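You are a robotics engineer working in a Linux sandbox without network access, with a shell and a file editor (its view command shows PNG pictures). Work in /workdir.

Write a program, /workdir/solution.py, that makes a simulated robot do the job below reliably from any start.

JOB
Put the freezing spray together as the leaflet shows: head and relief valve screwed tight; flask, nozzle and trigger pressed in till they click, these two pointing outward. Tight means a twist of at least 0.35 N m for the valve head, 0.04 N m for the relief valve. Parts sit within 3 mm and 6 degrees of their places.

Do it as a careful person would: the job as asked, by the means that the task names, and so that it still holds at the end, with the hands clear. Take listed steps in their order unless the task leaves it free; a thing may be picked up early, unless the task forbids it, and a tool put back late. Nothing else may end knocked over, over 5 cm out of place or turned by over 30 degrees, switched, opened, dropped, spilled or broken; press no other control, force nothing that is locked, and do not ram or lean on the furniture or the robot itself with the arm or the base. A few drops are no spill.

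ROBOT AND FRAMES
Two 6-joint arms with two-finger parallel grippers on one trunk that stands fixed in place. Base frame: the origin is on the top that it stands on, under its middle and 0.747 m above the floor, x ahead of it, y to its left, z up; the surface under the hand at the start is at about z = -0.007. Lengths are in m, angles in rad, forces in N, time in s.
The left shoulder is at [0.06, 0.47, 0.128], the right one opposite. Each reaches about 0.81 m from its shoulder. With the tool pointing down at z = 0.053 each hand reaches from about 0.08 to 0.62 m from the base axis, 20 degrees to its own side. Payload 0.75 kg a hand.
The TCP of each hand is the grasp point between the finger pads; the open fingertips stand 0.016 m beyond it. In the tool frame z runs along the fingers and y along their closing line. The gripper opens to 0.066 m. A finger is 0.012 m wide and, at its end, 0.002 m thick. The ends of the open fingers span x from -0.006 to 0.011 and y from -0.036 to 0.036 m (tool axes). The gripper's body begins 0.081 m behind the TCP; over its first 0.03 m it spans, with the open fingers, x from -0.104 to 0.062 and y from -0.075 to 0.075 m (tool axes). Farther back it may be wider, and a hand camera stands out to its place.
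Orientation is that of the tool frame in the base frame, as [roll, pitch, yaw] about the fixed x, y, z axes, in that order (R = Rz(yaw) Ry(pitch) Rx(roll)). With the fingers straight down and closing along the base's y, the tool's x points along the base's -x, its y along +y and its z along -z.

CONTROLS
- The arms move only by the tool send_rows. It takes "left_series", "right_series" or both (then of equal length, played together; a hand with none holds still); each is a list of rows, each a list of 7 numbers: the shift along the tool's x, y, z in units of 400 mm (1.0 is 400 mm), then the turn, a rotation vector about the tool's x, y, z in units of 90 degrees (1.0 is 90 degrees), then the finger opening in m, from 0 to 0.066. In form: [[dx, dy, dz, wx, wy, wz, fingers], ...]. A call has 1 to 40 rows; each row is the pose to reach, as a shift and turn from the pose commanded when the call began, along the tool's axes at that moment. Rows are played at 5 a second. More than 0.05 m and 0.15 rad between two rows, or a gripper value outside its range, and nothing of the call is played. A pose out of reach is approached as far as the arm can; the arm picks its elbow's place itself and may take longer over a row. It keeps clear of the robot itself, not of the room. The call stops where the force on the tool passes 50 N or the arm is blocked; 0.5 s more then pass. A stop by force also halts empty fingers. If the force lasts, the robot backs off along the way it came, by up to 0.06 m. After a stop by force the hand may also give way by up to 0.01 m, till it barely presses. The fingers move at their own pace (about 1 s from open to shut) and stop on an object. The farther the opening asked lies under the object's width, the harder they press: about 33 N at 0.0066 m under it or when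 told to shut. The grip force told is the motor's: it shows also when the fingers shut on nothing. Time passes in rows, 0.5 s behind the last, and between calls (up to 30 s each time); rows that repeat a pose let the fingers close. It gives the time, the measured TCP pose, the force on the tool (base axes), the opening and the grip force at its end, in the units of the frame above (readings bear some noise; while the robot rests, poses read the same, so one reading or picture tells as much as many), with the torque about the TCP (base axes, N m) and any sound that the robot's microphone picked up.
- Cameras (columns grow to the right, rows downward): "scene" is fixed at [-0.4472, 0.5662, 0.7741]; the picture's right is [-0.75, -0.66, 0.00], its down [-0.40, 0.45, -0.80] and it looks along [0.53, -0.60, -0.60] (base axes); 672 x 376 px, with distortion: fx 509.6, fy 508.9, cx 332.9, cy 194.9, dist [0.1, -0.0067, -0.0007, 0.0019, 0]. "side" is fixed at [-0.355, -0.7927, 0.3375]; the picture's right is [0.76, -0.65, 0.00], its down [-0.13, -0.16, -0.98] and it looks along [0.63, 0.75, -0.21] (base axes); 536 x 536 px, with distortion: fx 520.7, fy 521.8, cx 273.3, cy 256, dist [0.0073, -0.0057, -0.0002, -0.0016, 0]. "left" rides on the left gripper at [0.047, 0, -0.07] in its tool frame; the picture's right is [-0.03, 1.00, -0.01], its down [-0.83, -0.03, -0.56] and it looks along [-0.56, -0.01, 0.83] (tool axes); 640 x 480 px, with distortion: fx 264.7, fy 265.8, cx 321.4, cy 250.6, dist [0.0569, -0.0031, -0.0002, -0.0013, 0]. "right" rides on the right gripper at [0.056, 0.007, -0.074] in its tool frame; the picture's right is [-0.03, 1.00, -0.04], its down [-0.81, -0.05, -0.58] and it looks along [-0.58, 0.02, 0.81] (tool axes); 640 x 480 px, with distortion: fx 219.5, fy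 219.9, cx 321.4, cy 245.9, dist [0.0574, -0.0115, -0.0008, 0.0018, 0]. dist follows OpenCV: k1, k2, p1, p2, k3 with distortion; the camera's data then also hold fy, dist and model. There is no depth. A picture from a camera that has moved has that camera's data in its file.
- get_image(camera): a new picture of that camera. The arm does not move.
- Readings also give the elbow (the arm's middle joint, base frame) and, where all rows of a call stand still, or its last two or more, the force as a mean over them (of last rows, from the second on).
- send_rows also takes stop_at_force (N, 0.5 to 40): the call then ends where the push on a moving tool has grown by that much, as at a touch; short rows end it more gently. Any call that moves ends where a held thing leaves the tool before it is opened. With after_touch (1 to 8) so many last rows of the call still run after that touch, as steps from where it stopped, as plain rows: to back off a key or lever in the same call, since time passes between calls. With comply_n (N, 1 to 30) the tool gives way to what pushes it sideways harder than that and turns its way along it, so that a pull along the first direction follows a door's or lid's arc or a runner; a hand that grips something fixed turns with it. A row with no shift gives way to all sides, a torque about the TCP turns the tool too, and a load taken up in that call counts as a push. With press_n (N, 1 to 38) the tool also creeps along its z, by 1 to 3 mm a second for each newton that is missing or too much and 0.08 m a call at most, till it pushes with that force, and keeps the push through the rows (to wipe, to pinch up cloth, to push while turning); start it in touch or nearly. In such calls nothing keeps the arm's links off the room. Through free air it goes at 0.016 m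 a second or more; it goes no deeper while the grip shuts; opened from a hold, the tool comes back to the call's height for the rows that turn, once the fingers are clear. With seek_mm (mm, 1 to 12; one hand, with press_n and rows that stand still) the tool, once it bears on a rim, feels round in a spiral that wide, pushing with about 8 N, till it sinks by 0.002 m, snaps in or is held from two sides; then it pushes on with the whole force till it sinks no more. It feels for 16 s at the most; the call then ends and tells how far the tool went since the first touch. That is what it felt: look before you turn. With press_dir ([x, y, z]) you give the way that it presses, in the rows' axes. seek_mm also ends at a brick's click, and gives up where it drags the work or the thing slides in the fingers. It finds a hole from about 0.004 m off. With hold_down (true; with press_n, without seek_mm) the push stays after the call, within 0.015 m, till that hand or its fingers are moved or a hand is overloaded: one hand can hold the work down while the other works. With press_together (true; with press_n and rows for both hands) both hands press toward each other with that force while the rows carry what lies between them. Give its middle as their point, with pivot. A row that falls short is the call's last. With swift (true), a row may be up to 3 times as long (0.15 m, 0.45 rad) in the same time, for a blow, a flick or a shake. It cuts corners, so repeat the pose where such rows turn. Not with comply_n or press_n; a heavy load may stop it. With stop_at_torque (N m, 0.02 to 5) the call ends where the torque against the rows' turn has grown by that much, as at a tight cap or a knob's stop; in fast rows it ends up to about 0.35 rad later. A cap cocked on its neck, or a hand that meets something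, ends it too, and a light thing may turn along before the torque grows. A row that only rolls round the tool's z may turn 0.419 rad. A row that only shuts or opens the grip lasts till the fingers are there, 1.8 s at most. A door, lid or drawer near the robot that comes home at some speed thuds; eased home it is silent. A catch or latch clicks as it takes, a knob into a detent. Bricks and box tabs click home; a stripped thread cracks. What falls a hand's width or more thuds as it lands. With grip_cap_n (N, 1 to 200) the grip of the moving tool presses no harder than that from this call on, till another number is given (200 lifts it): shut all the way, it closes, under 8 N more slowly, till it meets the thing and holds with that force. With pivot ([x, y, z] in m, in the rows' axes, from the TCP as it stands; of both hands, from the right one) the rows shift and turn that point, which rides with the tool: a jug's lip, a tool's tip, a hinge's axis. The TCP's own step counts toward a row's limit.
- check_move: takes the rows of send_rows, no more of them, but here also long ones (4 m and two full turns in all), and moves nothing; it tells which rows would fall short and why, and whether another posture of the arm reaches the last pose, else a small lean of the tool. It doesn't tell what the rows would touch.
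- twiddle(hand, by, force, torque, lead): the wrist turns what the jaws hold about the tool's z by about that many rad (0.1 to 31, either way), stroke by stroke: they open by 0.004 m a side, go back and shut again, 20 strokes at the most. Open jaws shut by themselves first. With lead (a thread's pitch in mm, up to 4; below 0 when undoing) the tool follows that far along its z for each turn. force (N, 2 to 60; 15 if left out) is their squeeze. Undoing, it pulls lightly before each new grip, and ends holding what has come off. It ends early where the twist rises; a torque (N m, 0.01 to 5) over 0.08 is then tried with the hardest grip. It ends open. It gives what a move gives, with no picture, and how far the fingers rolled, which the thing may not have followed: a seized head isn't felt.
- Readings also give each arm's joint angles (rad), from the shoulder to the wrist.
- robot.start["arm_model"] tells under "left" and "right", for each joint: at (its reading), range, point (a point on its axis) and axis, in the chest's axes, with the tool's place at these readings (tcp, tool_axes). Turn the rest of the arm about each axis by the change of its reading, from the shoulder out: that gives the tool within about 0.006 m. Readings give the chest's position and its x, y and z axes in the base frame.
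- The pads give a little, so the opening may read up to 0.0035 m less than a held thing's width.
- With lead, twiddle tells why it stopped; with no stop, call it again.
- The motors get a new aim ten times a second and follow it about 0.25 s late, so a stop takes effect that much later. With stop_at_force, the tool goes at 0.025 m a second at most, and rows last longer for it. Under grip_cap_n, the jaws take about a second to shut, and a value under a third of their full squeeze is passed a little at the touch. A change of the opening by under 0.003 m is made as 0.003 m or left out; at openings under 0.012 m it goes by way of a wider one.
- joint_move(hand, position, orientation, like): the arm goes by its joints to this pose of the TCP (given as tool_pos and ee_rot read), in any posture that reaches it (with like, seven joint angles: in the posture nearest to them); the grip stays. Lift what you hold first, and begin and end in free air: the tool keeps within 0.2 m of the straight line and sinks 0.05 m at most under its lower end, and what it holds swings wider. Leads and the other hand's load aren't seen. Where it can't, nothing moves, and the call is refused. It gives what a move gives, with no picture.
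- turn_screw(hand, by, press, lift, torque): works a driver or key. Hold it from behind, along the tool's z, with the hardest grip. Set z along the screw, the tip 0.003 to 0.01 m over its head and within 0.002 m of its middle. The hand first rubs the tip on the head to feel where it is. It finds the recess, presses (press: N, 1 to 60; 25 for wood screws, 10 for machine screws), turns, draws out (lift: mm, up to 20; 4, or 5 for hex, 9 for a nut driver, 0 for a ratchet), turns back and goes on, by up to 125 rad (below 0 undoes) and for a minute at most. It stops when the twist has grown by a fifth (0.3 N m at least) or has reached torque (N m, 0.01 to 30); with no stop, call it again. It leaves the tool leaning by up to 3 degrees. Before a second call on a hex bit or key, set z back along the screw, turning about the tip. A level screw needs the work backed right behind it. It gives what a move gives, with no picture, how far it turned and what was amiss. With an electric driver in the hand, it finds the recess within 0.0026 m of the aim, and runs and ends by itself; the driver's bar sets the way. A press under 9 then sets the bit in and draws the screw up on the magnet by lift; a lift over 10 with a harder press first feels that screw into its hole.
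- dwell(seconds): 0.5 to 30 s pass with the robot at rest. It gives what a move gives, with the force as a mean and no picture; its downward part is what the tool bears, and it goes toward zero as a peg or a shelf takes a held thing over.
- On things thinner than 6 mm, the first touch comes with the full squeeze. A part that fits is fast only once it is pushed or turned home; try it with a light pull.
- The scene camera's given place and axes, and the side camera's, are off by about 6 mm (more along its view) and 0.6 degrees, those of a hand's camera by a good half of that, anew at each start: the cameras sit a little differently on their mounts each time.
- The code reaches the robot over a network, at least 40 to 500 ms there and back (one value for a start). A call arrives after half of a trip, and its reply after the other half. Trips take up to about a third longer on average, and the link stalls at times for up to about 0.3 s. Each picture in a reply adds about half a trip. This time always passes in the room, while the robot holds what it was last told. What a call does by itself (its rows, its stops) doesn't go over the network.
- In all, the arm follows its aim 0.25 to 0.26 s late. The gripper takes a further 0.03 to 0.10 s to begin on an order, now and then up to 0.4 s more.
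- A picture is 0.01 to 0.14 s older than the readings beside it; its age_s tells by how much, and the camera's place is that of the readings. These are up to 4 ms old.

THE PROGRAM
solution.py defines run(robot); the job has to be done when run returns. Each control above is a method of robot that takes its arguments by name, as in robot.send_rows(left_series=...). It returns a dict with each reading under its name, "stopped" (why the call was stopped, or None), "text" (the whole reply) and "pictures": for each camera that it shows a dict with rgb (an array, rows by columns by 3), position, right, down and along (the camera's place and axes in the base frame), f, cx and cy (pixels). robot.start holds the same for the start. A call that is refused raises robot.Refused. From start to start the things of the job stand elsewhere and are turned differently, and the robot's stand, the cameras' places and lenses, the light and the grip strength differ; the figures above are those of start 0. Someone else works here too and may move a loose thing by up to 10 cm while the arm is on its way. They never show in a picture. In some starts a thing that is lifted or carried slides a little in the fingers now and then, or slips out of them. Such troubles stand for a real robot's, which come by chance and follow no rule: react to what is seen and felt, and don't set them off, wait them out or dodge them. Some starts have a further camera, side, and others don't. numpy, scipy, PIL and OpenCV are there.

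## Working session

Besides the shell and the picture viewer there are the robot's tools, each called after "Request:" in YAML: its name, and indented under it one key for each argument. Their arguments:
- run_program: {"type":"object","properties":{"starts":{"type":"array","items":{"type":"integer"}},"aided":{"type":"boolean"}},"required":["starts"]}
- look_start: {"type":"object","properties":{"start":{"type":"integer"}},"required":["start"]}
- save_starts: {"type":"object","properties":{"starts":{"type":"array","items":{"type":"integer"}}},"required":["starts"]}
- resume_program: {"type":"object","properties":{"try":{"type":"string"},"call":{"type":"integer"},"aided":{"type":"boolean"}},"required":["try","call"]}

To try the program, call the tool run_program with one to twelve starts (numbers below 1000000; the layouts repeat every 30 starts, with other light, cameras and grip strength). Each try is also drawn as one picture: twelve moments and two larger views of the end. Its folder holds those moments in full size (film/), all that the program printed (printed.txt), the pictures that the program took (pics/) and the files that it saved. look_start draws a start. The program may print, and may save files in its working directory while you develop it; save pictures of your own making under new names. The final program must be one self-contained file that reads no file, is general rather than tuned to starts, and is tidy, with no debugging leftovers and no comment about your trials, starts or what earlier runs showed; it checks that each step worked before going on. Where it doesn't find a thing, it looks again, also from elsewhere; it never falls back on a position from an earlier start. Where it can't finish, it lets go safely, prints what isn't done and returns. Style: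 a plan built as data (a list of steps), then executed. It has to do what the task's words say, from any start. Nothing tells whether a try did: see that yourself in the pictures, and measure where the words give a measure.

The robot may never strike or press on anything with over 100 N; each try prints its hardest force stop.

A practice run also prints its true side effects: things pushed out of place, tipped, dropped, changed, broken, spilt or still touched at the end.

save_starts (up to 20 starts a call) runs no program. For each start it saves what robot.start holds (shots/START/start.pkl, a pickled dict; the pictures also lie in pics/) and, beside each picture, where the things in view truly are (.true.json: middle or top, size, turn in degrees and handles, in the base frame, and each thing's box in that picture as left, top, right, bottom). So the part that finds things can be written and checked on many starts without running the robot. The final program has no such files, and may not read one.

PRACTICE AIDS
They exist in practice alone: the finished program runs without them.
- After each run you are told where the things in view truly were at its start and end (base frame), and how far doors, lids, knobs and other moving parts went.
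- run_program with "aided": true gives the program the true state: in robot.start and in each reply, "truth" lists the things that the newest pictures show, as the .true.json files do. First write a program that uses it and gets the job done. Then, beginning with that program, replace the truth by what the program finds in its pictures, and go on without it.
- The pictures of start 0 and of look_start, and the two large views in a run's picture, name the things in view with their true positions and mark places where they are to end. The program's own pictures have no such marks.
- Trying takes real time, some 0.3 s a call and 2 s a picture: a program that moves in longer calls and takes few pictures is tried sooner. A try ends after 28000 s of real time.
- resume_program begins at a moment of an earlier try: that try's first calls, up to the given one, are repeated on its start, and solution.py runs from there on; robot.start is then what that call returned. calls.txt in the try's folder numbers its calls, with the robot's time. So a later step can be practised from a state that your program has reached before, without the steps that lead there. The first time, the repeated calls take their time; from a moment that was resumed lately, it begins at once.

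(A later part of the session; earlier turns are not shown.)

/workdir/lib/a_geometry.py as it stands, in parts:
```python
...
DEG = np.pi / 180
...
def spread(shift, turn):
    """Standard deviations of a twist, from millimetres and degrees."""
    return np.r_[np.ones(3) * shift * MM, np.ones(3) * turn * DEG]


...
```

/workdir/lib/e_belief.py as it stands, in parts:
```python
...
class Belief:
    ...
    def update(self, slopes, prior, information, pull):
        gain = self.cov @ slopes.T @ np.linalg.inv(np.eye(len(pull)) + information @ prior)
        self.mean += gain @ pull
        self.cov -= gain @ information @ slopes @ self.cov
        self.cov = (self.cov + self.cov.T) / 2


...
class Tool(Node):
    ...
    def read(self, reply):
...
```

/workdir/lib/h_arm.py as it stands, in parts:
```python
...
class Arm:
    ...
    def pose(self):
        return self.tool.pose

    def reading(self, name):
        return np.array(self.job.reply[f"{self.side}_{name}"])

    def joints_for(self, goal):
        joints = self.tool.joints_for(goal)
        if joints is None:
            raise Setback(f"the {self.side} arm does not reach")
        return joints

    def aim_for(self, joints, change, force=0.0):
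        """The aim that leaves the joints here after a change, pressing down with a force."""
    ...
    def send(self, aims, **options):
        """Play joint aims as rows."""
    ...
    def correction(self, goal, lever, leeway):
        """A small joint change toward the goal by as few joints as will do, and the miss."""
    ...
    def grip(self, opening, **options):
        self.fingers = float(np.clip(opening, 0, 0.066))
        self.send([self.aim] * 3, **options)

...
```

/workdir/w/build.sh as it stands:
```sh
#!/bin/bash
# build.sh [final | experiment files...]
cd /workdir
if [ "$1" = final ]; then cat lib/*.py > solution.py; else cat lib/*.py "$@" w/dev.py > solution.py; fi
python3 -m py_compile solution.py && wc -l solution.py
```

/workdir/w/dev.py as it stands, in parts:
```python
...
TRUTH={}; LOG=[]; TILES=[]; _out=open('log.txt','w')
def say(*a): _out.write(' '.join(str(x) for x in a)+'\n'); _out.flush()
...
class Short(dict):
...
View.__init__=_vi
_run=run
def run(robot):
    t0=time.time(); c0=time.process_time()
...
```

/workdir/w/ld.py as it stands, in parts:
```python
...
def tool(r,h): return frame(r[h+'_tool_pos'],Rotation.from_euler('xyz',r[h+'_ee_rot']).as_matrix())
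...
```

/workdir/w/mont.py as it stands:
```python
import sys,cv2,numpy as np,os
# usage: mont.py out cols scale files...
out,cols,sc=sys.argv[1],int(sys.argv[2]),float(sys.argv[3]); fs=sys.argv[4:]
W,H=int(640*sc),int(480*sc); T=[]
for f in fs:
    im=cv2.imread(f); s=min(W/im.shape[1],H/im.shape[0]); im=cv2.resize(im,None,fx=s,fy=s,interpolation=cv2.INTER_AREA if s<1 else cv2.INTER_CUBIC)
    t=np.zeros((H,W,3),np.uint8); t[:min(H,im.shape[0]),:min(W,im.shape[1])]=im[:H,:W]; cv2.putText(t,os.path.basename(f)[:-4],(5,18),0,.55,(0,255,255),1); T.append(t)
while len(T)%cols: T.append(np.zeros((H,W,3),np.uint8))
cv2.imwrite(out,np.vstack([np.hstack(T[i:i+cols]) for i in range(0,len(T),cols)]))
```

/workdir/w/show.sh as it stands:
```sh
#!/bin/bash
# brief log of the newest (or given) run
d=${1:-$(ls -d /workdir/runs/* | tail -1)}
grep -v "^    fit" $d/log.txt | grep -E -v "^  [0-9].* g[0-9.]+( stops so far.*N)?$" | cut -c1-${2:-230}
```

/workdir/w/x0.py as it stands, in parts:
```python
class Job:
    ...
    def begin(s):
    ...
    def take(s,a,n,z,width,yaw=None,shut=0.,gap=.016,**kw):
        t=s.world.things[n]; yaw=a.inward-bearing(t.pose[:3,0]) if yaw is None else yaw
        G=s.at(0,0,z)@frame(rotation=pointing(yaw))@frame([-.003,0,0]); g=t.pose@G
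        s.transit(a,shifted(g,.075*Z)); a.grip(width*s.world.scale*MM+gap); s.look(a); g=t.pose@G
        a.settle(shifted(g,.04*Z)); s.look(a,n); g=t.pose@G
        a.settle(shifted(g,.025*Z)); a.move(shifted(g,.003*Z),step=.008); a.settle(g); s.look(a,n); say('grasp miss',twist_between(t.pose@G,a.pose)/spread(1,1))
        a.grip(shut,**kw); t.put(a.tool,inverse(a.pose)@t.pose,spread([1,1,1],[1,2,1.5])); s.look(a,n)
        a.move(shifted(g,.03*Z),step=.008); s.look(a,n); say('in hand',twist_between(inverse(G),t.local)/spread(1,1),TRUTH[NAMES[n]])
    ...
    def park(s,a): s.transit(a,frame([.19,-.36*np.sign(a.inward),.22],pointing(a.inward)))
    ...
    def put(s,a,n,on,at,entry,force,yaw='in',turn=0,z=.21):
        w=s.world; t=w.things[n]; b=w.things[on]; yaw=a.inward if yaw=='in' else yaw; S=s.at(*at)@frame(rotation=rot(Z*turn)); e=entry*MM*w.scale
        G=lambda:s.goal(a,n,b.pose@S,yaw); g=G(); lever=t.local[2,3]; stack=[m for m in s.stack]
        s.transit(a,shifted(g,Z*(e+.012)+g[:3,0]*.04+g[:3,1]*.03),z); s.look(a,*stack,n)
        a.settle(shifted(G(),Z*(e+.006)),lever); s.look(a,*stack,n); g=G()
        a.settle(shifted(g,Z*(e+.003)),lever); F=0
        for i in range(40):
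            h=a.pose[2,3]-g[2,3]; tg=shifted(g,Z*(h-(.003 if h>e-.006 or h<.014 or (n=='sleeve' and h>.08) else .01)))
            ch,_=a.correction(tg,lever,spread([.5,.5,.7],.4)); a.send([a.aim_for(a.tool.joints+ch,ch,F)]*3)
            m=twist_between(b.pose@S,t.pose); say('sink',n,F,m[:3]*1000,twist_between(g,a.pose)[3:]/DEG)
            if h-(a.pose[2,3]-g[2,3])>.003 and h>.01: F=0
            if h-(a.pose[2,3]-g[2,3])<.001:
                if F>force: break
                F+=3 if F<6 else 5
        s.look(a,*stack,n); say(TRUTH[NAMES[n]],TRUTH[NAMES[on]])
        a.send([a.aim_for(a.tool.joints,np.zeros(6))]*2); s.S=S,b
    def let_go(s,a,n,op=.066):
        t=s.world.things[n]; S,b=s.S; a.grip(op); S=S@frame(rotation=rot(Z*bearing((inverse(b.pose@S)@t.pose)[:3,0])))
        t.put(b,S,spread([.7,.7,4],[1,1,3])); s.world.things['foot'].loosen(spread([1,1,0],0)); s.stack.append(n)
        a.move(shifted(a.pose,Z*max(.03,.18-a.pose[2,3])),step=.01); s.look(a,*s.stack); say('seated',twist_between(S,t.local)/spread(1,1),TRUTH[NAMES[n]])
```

View /workdir/w/a.png

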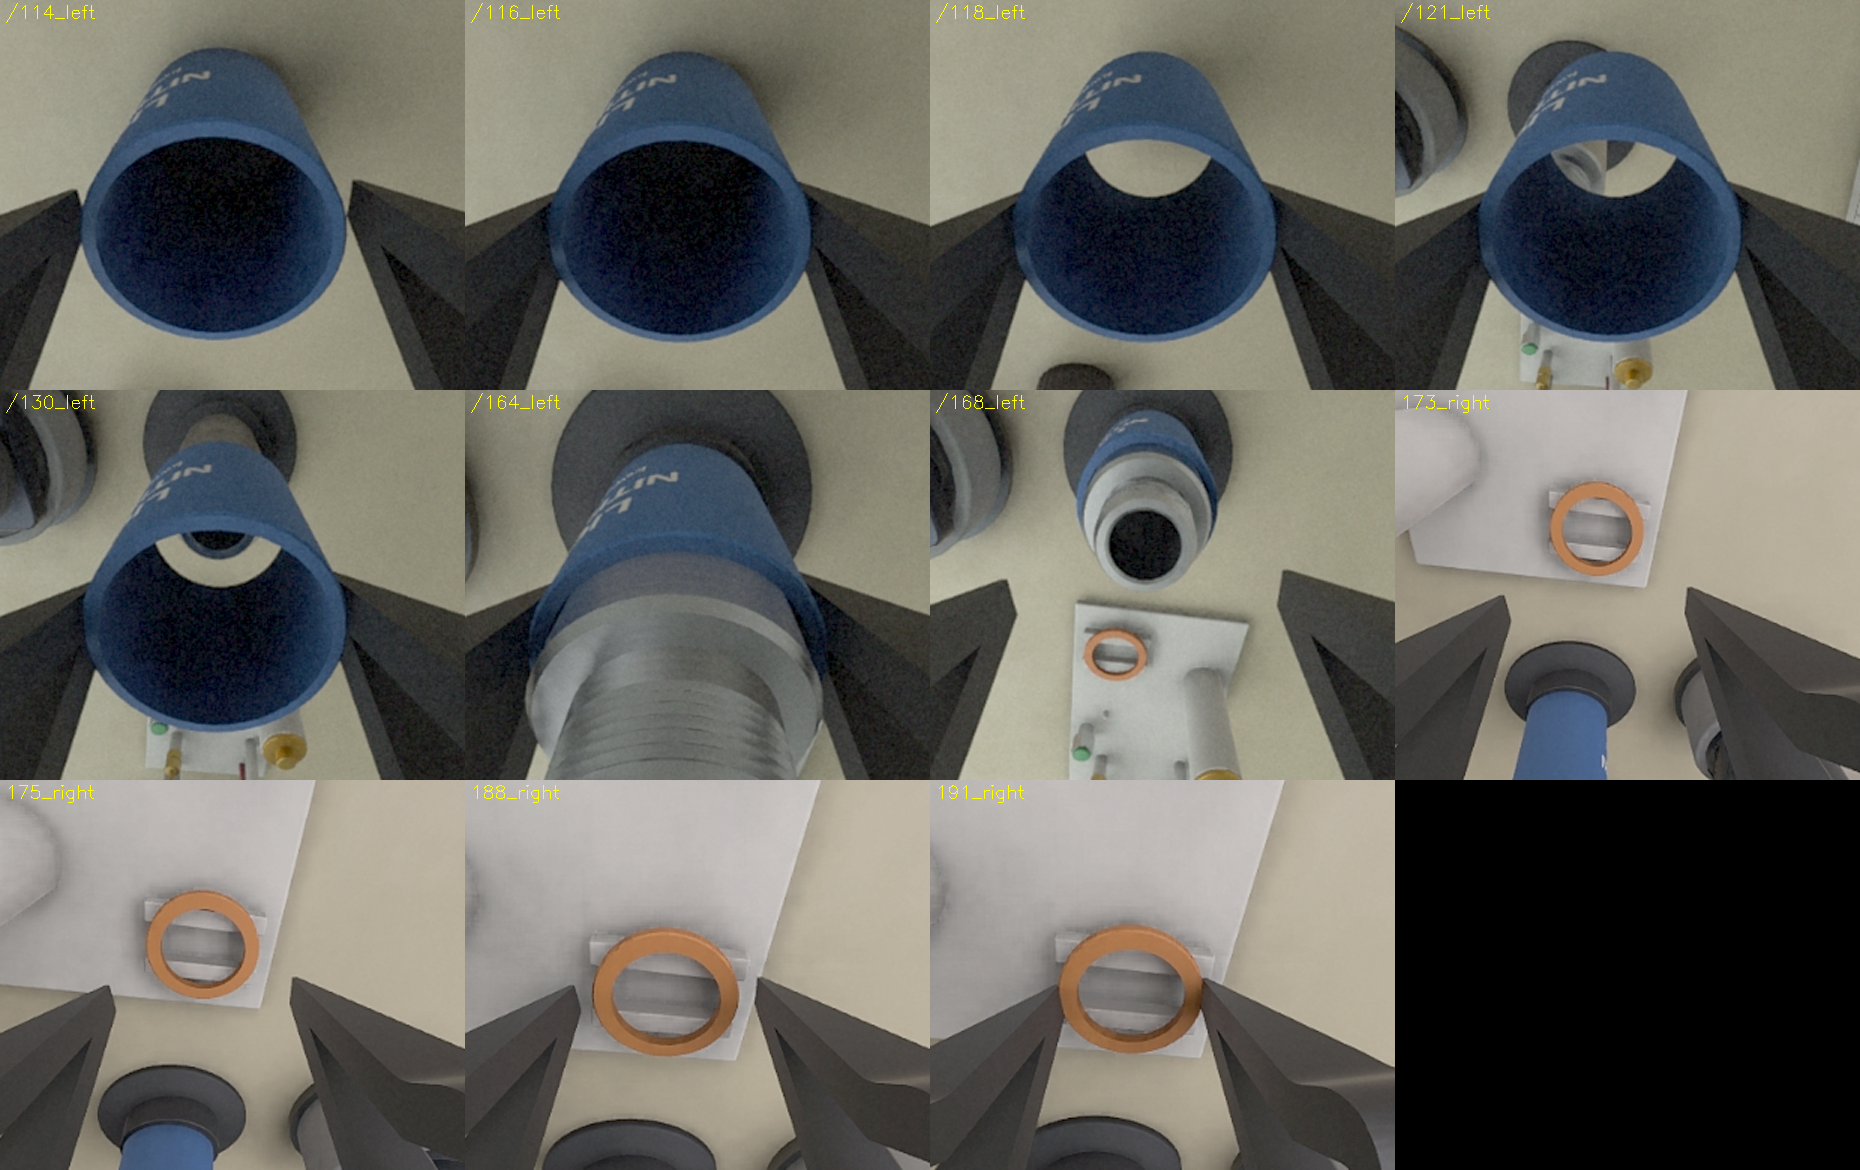

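```bash
cd /workdir && python3 - <<'EOF'
s=open('w/dev.py').read()
s=s.replace("_run=run\n",'''def _nodes(w): return [None,w.table,*w.things.values(),*w.tools.values(),*[t.parent for t in w.tools.values()],*w.cameras.values()]
def _plain(o): return {k:v for k,v in vars(o).items() if isinstance(v,(int,float,str,np.ndarray,np.generic)) or (isinstance(v,(list,set)) and all(isinstance(x,str) for x in v))}
CALL0=[0]; START0=[None]
def checkpoint(j,name):
    w=j.world; N=_nodes(w); n=CALL0[0]+len(LOG)-1
    pickle.dump(dict(start=START0[0] or j.robot.start,call=n,belief=(w.belief.mean,w.belief.cov),nodes=[(N.index(x.parent),_plain(x)) for x in N[1:]],arms={h:_plain(a) for h,a in j.arms.items()},job=_plain(j),truth={k:dict(v) for k,v in TRUTH.items()}),open(f'ck_{name}.pkl','wb')); say('CHECKPOINT',name,n)
def restore(robot,path):
    d=pickle.load(open('/workdir/runs/'+path,'rb')); now=robot.start; robot.start=START0[0]=d['start']; j=Job(robot); j.reply=now; w=j.world; N=_nodes(w); CALL0[0]=d['call']
    w.belief.mean,w.belief.cov=d['belief']; vars(j).update(d['job']); TRUTH.update({k:Short(v) for k,v in d['truth'].items()})
    for x,(p,v) in zip(N[1:],d['nodes']): x.parent=N[p]; vars(x).update(v)
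    for h,v in d['arms'].items(): vars(j.arms[h]).update(v)
    return j
_run=run
''')
open('w/dev.py','w').write(s)
s=open('lib/h_arm.py').read()
s=s.replace("self.send([self.aim] * 3, **options)","self.send([self.aim_for(self.tool.joints, np.zeros(6))] * 2, **options)\n        self.send([self.aim], **options)")
open('lib/h_arm.py','w').write(s)
s=open('w/x0.py').read()
s=s.replace("ch,_=a.correction(tg,lever,spread([.5,.5,.7],.4));","ch=a.joints_for(tg)-a.tool.joints if F<6 else np.array([0,.004,0,0,0,0]);")
s=s.replace("            if h-(a.pose[2,3]-g[2,3])>.003","            if j_heard(s) or (force==0 and m[2]<-.0015): break\n            if h-(a.pose[2,3]-g[2,3])>.003")
s=s.replace("say('sink',n,F,","say('sink',n,F,a.reading('ft_force'),")
s+="def j_heard(s): return s.reply.get('heard')\n"
open('w/x0.py','w').write(s)
EOF
cat > w/x1.py <<'EOF'
def run(robot):
    j=Job(robot); j.begin(); A,B=j.arms['left'],j.arms['right']; j.stack=['foot']
    j.take(A,'flask',124,34); j.put(A,'flask','foot',(0,0,8),18,35,z=.22); j.let_go(A,'flask')
    j.take(A,'sleeve',70,55); j.put(A,'sleeve','flask',(0,0,18),109,0,z=.225); j.let_go(A,'sleeve'); j.park(A); checkpoint(j,'sleeve')
    j.take(B,'ring',14,46.6,yaw=150*DEG,shut=0,gap=.012,grip_cap_n=5); j.put(B,'ring','flask',(0,0,105),22,0); j.let_go(B,'ring'); checkpoint(j,'ring')
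    j.take(B,'tube',114,13,grip_cap_n=200); j.put(B,'tube','flask',(0,0,34.3),93,0,z=.255); j.let_go(B,'tube',.03); j.park(B)
    j.take(A,'head',30,52); j.put(A,'head','flask',(0,0,109),18,0); checkpoint(j,'head')
EOF
w/build.sh w/x0.py w/x1.py
```

```text
1054 solution.py
```

Request:
run_program:
  starts: [0]
  aided: true

```text
start 0: the program ran to its end; ended at 250 s after 207 calls; force stops 1, the hardest at 50 N; side effects: w cryo flask is still touched; w cryo stand is still touched; w cryo seal is still touched; picture: runs/013_start0/film.png
truly, at the start (base frame, m): spray foot middle [0.134, -0.01, 0.006], turned -97.0 degrees; insulating sleeve middle [0.205, 0.312, 0.031], turned -121.0 degrees; seal ring middle [0.104, -0.141, 0.011]; dip tube middle [0.171, -0.178, 0.057], turned -103.0 degrees; spray flask middle [0.213, 0.189, 0.056], turned -133.0 degrees; valve head middle [0.148, 0.131, 0.018], turned -88.0 degrees; relief valve middle [0.07, -0.227, 0.017], turned -145.0 degrees; spray nozzle middle [0.074, -0.296, 0.041], turned -100.0 degrees; spray trigger middle [0.15, -0.296, 0.037], turned 80.0 degrees; drying beads tub middle [0.449, -0.695, 0.038], turned -134.0 degrees; spray parts stand middle [0.123, -0.22, 0.045], turned -100.0 degrees
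truly, at the end (base frame, m): spray foot middle [0.168, -0.163, 0.022], turned -93.0 degrees; insulating sleeve middle [0.172, -0.165, 0.072], turned -118.0 degrees; seal ring middle [0.176, -0.17, 0.146]; dip tube middle [0.178, -0.227, 0.057], turned -114.0 degrees; spray flask middle [0.172, -0.166, 0.08], turned -131.0 degrees; valve head middle [0.148, 0.131, 0.018], turned -88.0 degrees; relief valve middle [0.071, -0.255, 0.017], turned -156.0 degrees; spray nozzle middle [0.061, -0.324, 0.041], turned -111.0 degrees; spray trigger middle [0.135, -0.338, 0.037], turned 69.0 degrees; spray parts stand middle [0.124, -0.259, 0.045], turned -111.0 degrees; leaflet middle [0.443, 0.026, 0.123], turned -84.0 degrees
CRASH (reply["stopped"])
<run_path>.Setback: stopped in row 2 (right hand): the force on the tool passed its limit at 50 N (the readings are from after the stop); the commanded pose is now the measured one

208 calls, 382 s, cpu 10 s
```

```bash
cd /workdir && w/show.sh | grep -v -E "sink (tube|sleeve) 0"; grep grip_cap runs/013_start0/log.txt | cut -c1-150; python3 w/mont.py w/a.png 4 0.7 $(ls runs/013_start0/pics/*right.png | tail -16 | head -8)
```

```text
grasp miss [-0.1 -0.4  0.8 -0.   0.2 -0.1]
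in hand [ 0.5  0.4  0.8  0.  -0.1 -0.1] <flask [0.212, 0.19, 0.084] y-135.0 t0 z[0.021, 0.148]>
sink flask 0 [  2.8 -24.    1.6] [-0.3  0.3 15.9] [ 0.2 -0.   0.1]
sink flask 0 [  3.9 -26.2   2.4] [-0.2  1.  10.5] [ 0.2 -0.   0.1]
sink flask 0 [0.9 1.4 0.5] [-0.6  1.6  4.4] [0.2 0.  0. ]
sink flask 0 [ 1.7 -5.3  5.6] [-0.3  0.9  1.1] [-0. -0.  0.]
sink flask 0 [ 0.5 -5.7  8.3] [-0.4  0.7  0.8] [-0.1 -0.   0. ]
sink flask 3 [  2.  -13.3  14. ] [-0.1 -1.   0.6] [-0.4 -0.1  0. ]
sink flask 6 [  1.6 -10.6  13.7] [-0.1 -1.   0.6] [-0.4 -0.1  0. ]
sink flask 11 [ 2.5 -7.6 15.4] [-0.2 -0.8  0.5] [-0.3 -0.1  0.1]
sink flask 16 [ 0.5  0.9 14. ] [-0.2 -0.9  0.4] [-0.5 -0.1  0.1]
sink flask 21 [  2.9 -14.   24.8] [-0.3 -1.8 -0.8] [-0.7 -0.1  0.1]
sink flask 21 [  2.2 -13.4  25. ] [-0.4 -1.1 -1.9] [-0.6 -0.1  0.1]
sink flask 21 [  1.7 -12.1  24.6] [-0.1 -1.6 -2. ] [-0.7 -0.2  0.1]
sink flask 26 [ 0.2  2.  23.3] [-0.2 -2.  -2.5] [-0.8 -0.2 -0. ]
sink flask 31 [ 1.8 -2.3 26.9] [-0.2 -1.9 -2.5] [-0.8 -0.2 -0. ]
  80 t99.1  {left: 3} [135.4 -12.7 123.1] F [3.2, -17.3, 37.6] T [0.54, 0.19, 0.0] op32.4 g32.7 heard: snap
sink flask 36 [  3.2 -17.3  37.6] [ 0.1 -1.3 -3.4] [-0.7 -0.1  0.2]
<flask [0.134, -0.01, 0.065] y-135.0 t0 z[0.001, 0.128]> <foot [0.134, -0.01, 0.006] y-97.0 t0 z[-0.007, 0.019]>
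seated [ 0.4 -0.1 -0.7  0.2 -0.4 -0. ] <flask [0.134, -0.01, 0.065] y-135.0 t0 z[0.001, 0.128]>
grasp miss [ 0.2 -0.2 -0.2  0.4  0.5  0. ]
in hand [-0.4  0.4 -0.1 -0.4 -0.4  0. ] <sleeve [0.203, 0.313, 0.059] y-122.0 t0 z[0.022, 0.097]>
sink sleeve 3 [-0.2 -4.9  7.9] [ -1.1   0.  106.1] [ 0.  -0.1 -0. ]
sink sleeve 3 [  3.9 -16.4   6. ] [  0.2  -0.2 104.3] [-0.1 -0.   0.1]
sink sleeve 3 [  3.  -21.7   7.4] [ -0.2   0.7 101.9] [0.2 0.1 0.2]
sink sleeve 3 [  2.9 -23.3   7.3] [ 0.5  1.8 98. ] [ 0.4 -0.  -0.3]
sink sleeve 3 [-0.9  2.6  3.4] [0.  0.7 7.9] [ 0.5 -0.  -0.2]
sink sleeve 3 [ 1.4 -4.9 -1.9] [ 0.4 -0.5 -1.5] [-0.1 -0.1 -0.1]
<sleeve [0.135, -0.01, 0.056] y-122.0 t0 z[0.019, 0.094]> <flask [0.134, -0.01, 0.064] y-135.0 t0 z[0.001, 0.128]>
seated [-0.6 -0.2  1.9 -0.3 -0.   0. ] <sleeve [0.135, -0.009, 0.056] y-122.0 t0 z[0.019, 0.094]>
CHECKPOINT sleeve 155
grasp miss [-0.3  0.3 -0.3  0.4 -0.5 -0.1]
in hand [ 1.7 -0.2 -0.4 -0.7 -0.3  0.3] <ring [0.105, -0.142, 0.04] yNone tNone z0.043>
sink ring 0 [ 3.3 21.5  3.5] [ 0.7  1.6 21.4] [ 0.1 -0.3 -0. ]
sink ring 0 [ 2.9 17.5  3.8] [ 0.4  1.3 21. ] [ 0.5 -0.3  0. ]
sink ring 3 [-1.4 -3.2  6. ] [ 0.4  1.5 20.4] [ 0.4 -0.1 -0. ]
<ring [0.136, -0.008, 0.131] yNone tNone z0.137> <flask [0.134, -0.01, 0.065] y-135.0 t0 z[0.001, 0.128]>
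seated [0. 0. 0. 0. 0. 0.] <ring [0.134, -0.01, 0.162] yNone tNone z0.164>
CHECKPOINT ring 190
  207 t250.0  {right: 2} [ 181.  -177.2  155.7] F [2.7, 3.4, 5.2] T [-0.39, 0.42, 0.08] op16.0 g0.0 stops so far: 1, the hardest at 50 N stopped in row 2 (right hand): the force on the tool passed its limit at 50 N (the readings a
Traceback (most recent call last):
  File "solution.py", line 1047, in run
    try: _run(Spy(robot))
         ~~~~^^^^^^^^^^^^
  File "solution.py", line 980, in run
    j.take(B,'tube',114,13,grip_cap_n=200); j.put(B,'tube','flask',(0,0,34.3),93,0,z=.255); j.let_go(B,'tube',.03); j.park(B)
    ~~~~~~^^^^^^^^^^^^^^^^^^^^^^^^^^^^^^^^
  File "solution.py", line 944, in take
    a.settle(shifted(g,.025*Z)); a.move(shifted(g,.003*Z),step=.008); a.settle(g); s.look(a,n); say('grasp miss',twist_between(t.pose@G,a.pose)/spread(1,1))
    ~~~~~~~~^^^^^^^^^^^^^^^^^^^
  File "solution.py", line 894, in settle
    self.send([self.aim_for(joints, change)] * 2)
    ~~~~~~~~~^^^^^^^^^^^^^^^^^^^^^^^^^^^^^^^^^^^^
  File "solution.py", line 850, in send
    raise Setback(reply["stopped"])
<run_path>.Setback: stopped in row 2 (right hand): the force on the tool passed its limit at 50 N (the readings are from after the stop); the commanded pose is now the measured one

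## CRASH (reply["stopped"])
<run_path>.Setback: stopped in row 2 (right hand): the force on the tool passed its limit at 50 N (the readings are from after the stop); the commanded pose is now the measured one

## 208 calls, 382 s, cpu 10 s
  170 t206.8  {right: 2, grip_cap_n: 5} [ 108.4 -151.7   22.5] F [0.2, 4.1, -0.2] T [-0.07, 0.08, 0.02] op44.8 g0.1
  171 t207.6  {right: 1, grip_cap_n: 5} [ 108.2 -152.    22.5] F [1.6, 7.7, 1.2] T [-0.38, 0.13, 0.13] op38.0 g6.8
    j.take(B,'tube',114,13,grip_cap_n=200); j.put(B,'tube','flask',(0,0,34.3),93,0,z=.255); j.let_go(B,'tube',.03); j.park(B)
```

View /workdir/w/a.png

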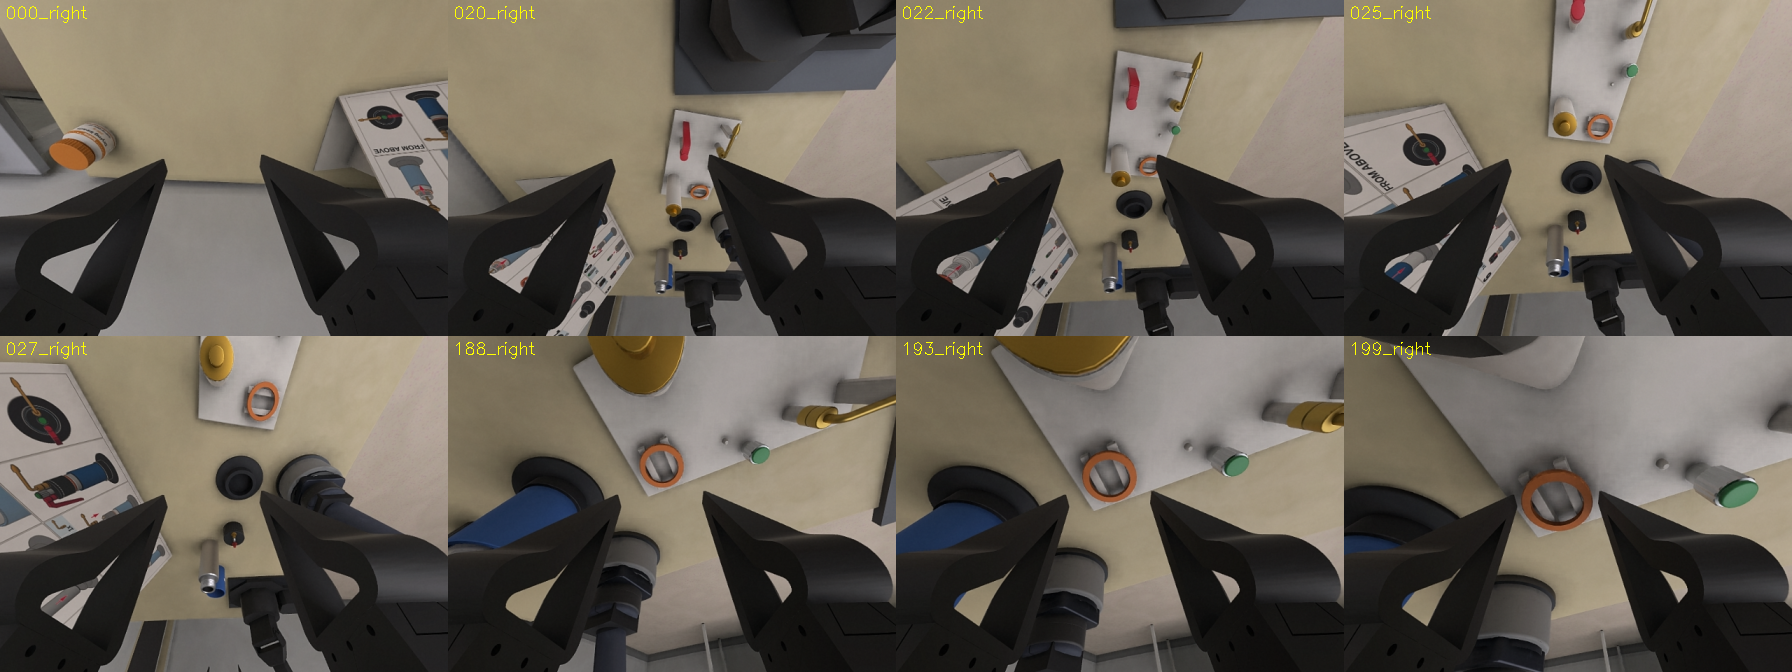

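```bash
cd /workdir && ls lib w && wc -l lib/*.py w/*.py
```

```text
lib:
a_geometry.py
b_solids.py
c_shapes.py
d_pictures.py
e_belief.py
f_fitting.py
g_world.py
h_arm.py

w:
a.png
b.png
base.py
build.sh
bundle.pkl
bundle.py
bundle_g1.pkl
dev.py
err.py
err2.py
ffit.py
fing.py
id.py
id2.py
lay.png
lay.py
ld.py
m0.png
m1.png
mont.py
mount.pkl
mount_g1.pkl
ov.py
restart.py
shapes.py
show.sh
st.py
t1.py
t2.py
t3.py
t4.py
x0.py
x1.py
z.png
z2.png
   88 lib/a_geometry.py
  157 lib/b_solids.py
   63 lib/c_shapes.py
  139 lib/d_pictures.py
  163 lib/e_belief.py
  102 lib/f_fitting.py
   77 lib/g_world.py
  115 lib/h_arm.py
   47 w/base.py
   75 w/bundle.py
   73 w/dev.py
    8 w/err.py
   21 w/err2.py
   34 w/ffit.py
   19 w/fing.py
   17 w/id.py
   19 w/id2.py
   29 w/lay.py
   24 w/ld.py
    9 w/mont.py
   21 w/ov.py
   23 w/restart.py
   25 w/shapes.py
   32 w/st.py
   22 w/t1.py
   11 w/t2.py
   20 w/t3.py
   20 w/t4.py
   70 w/x0.py
    7 w/x1.py
 1530 total
```

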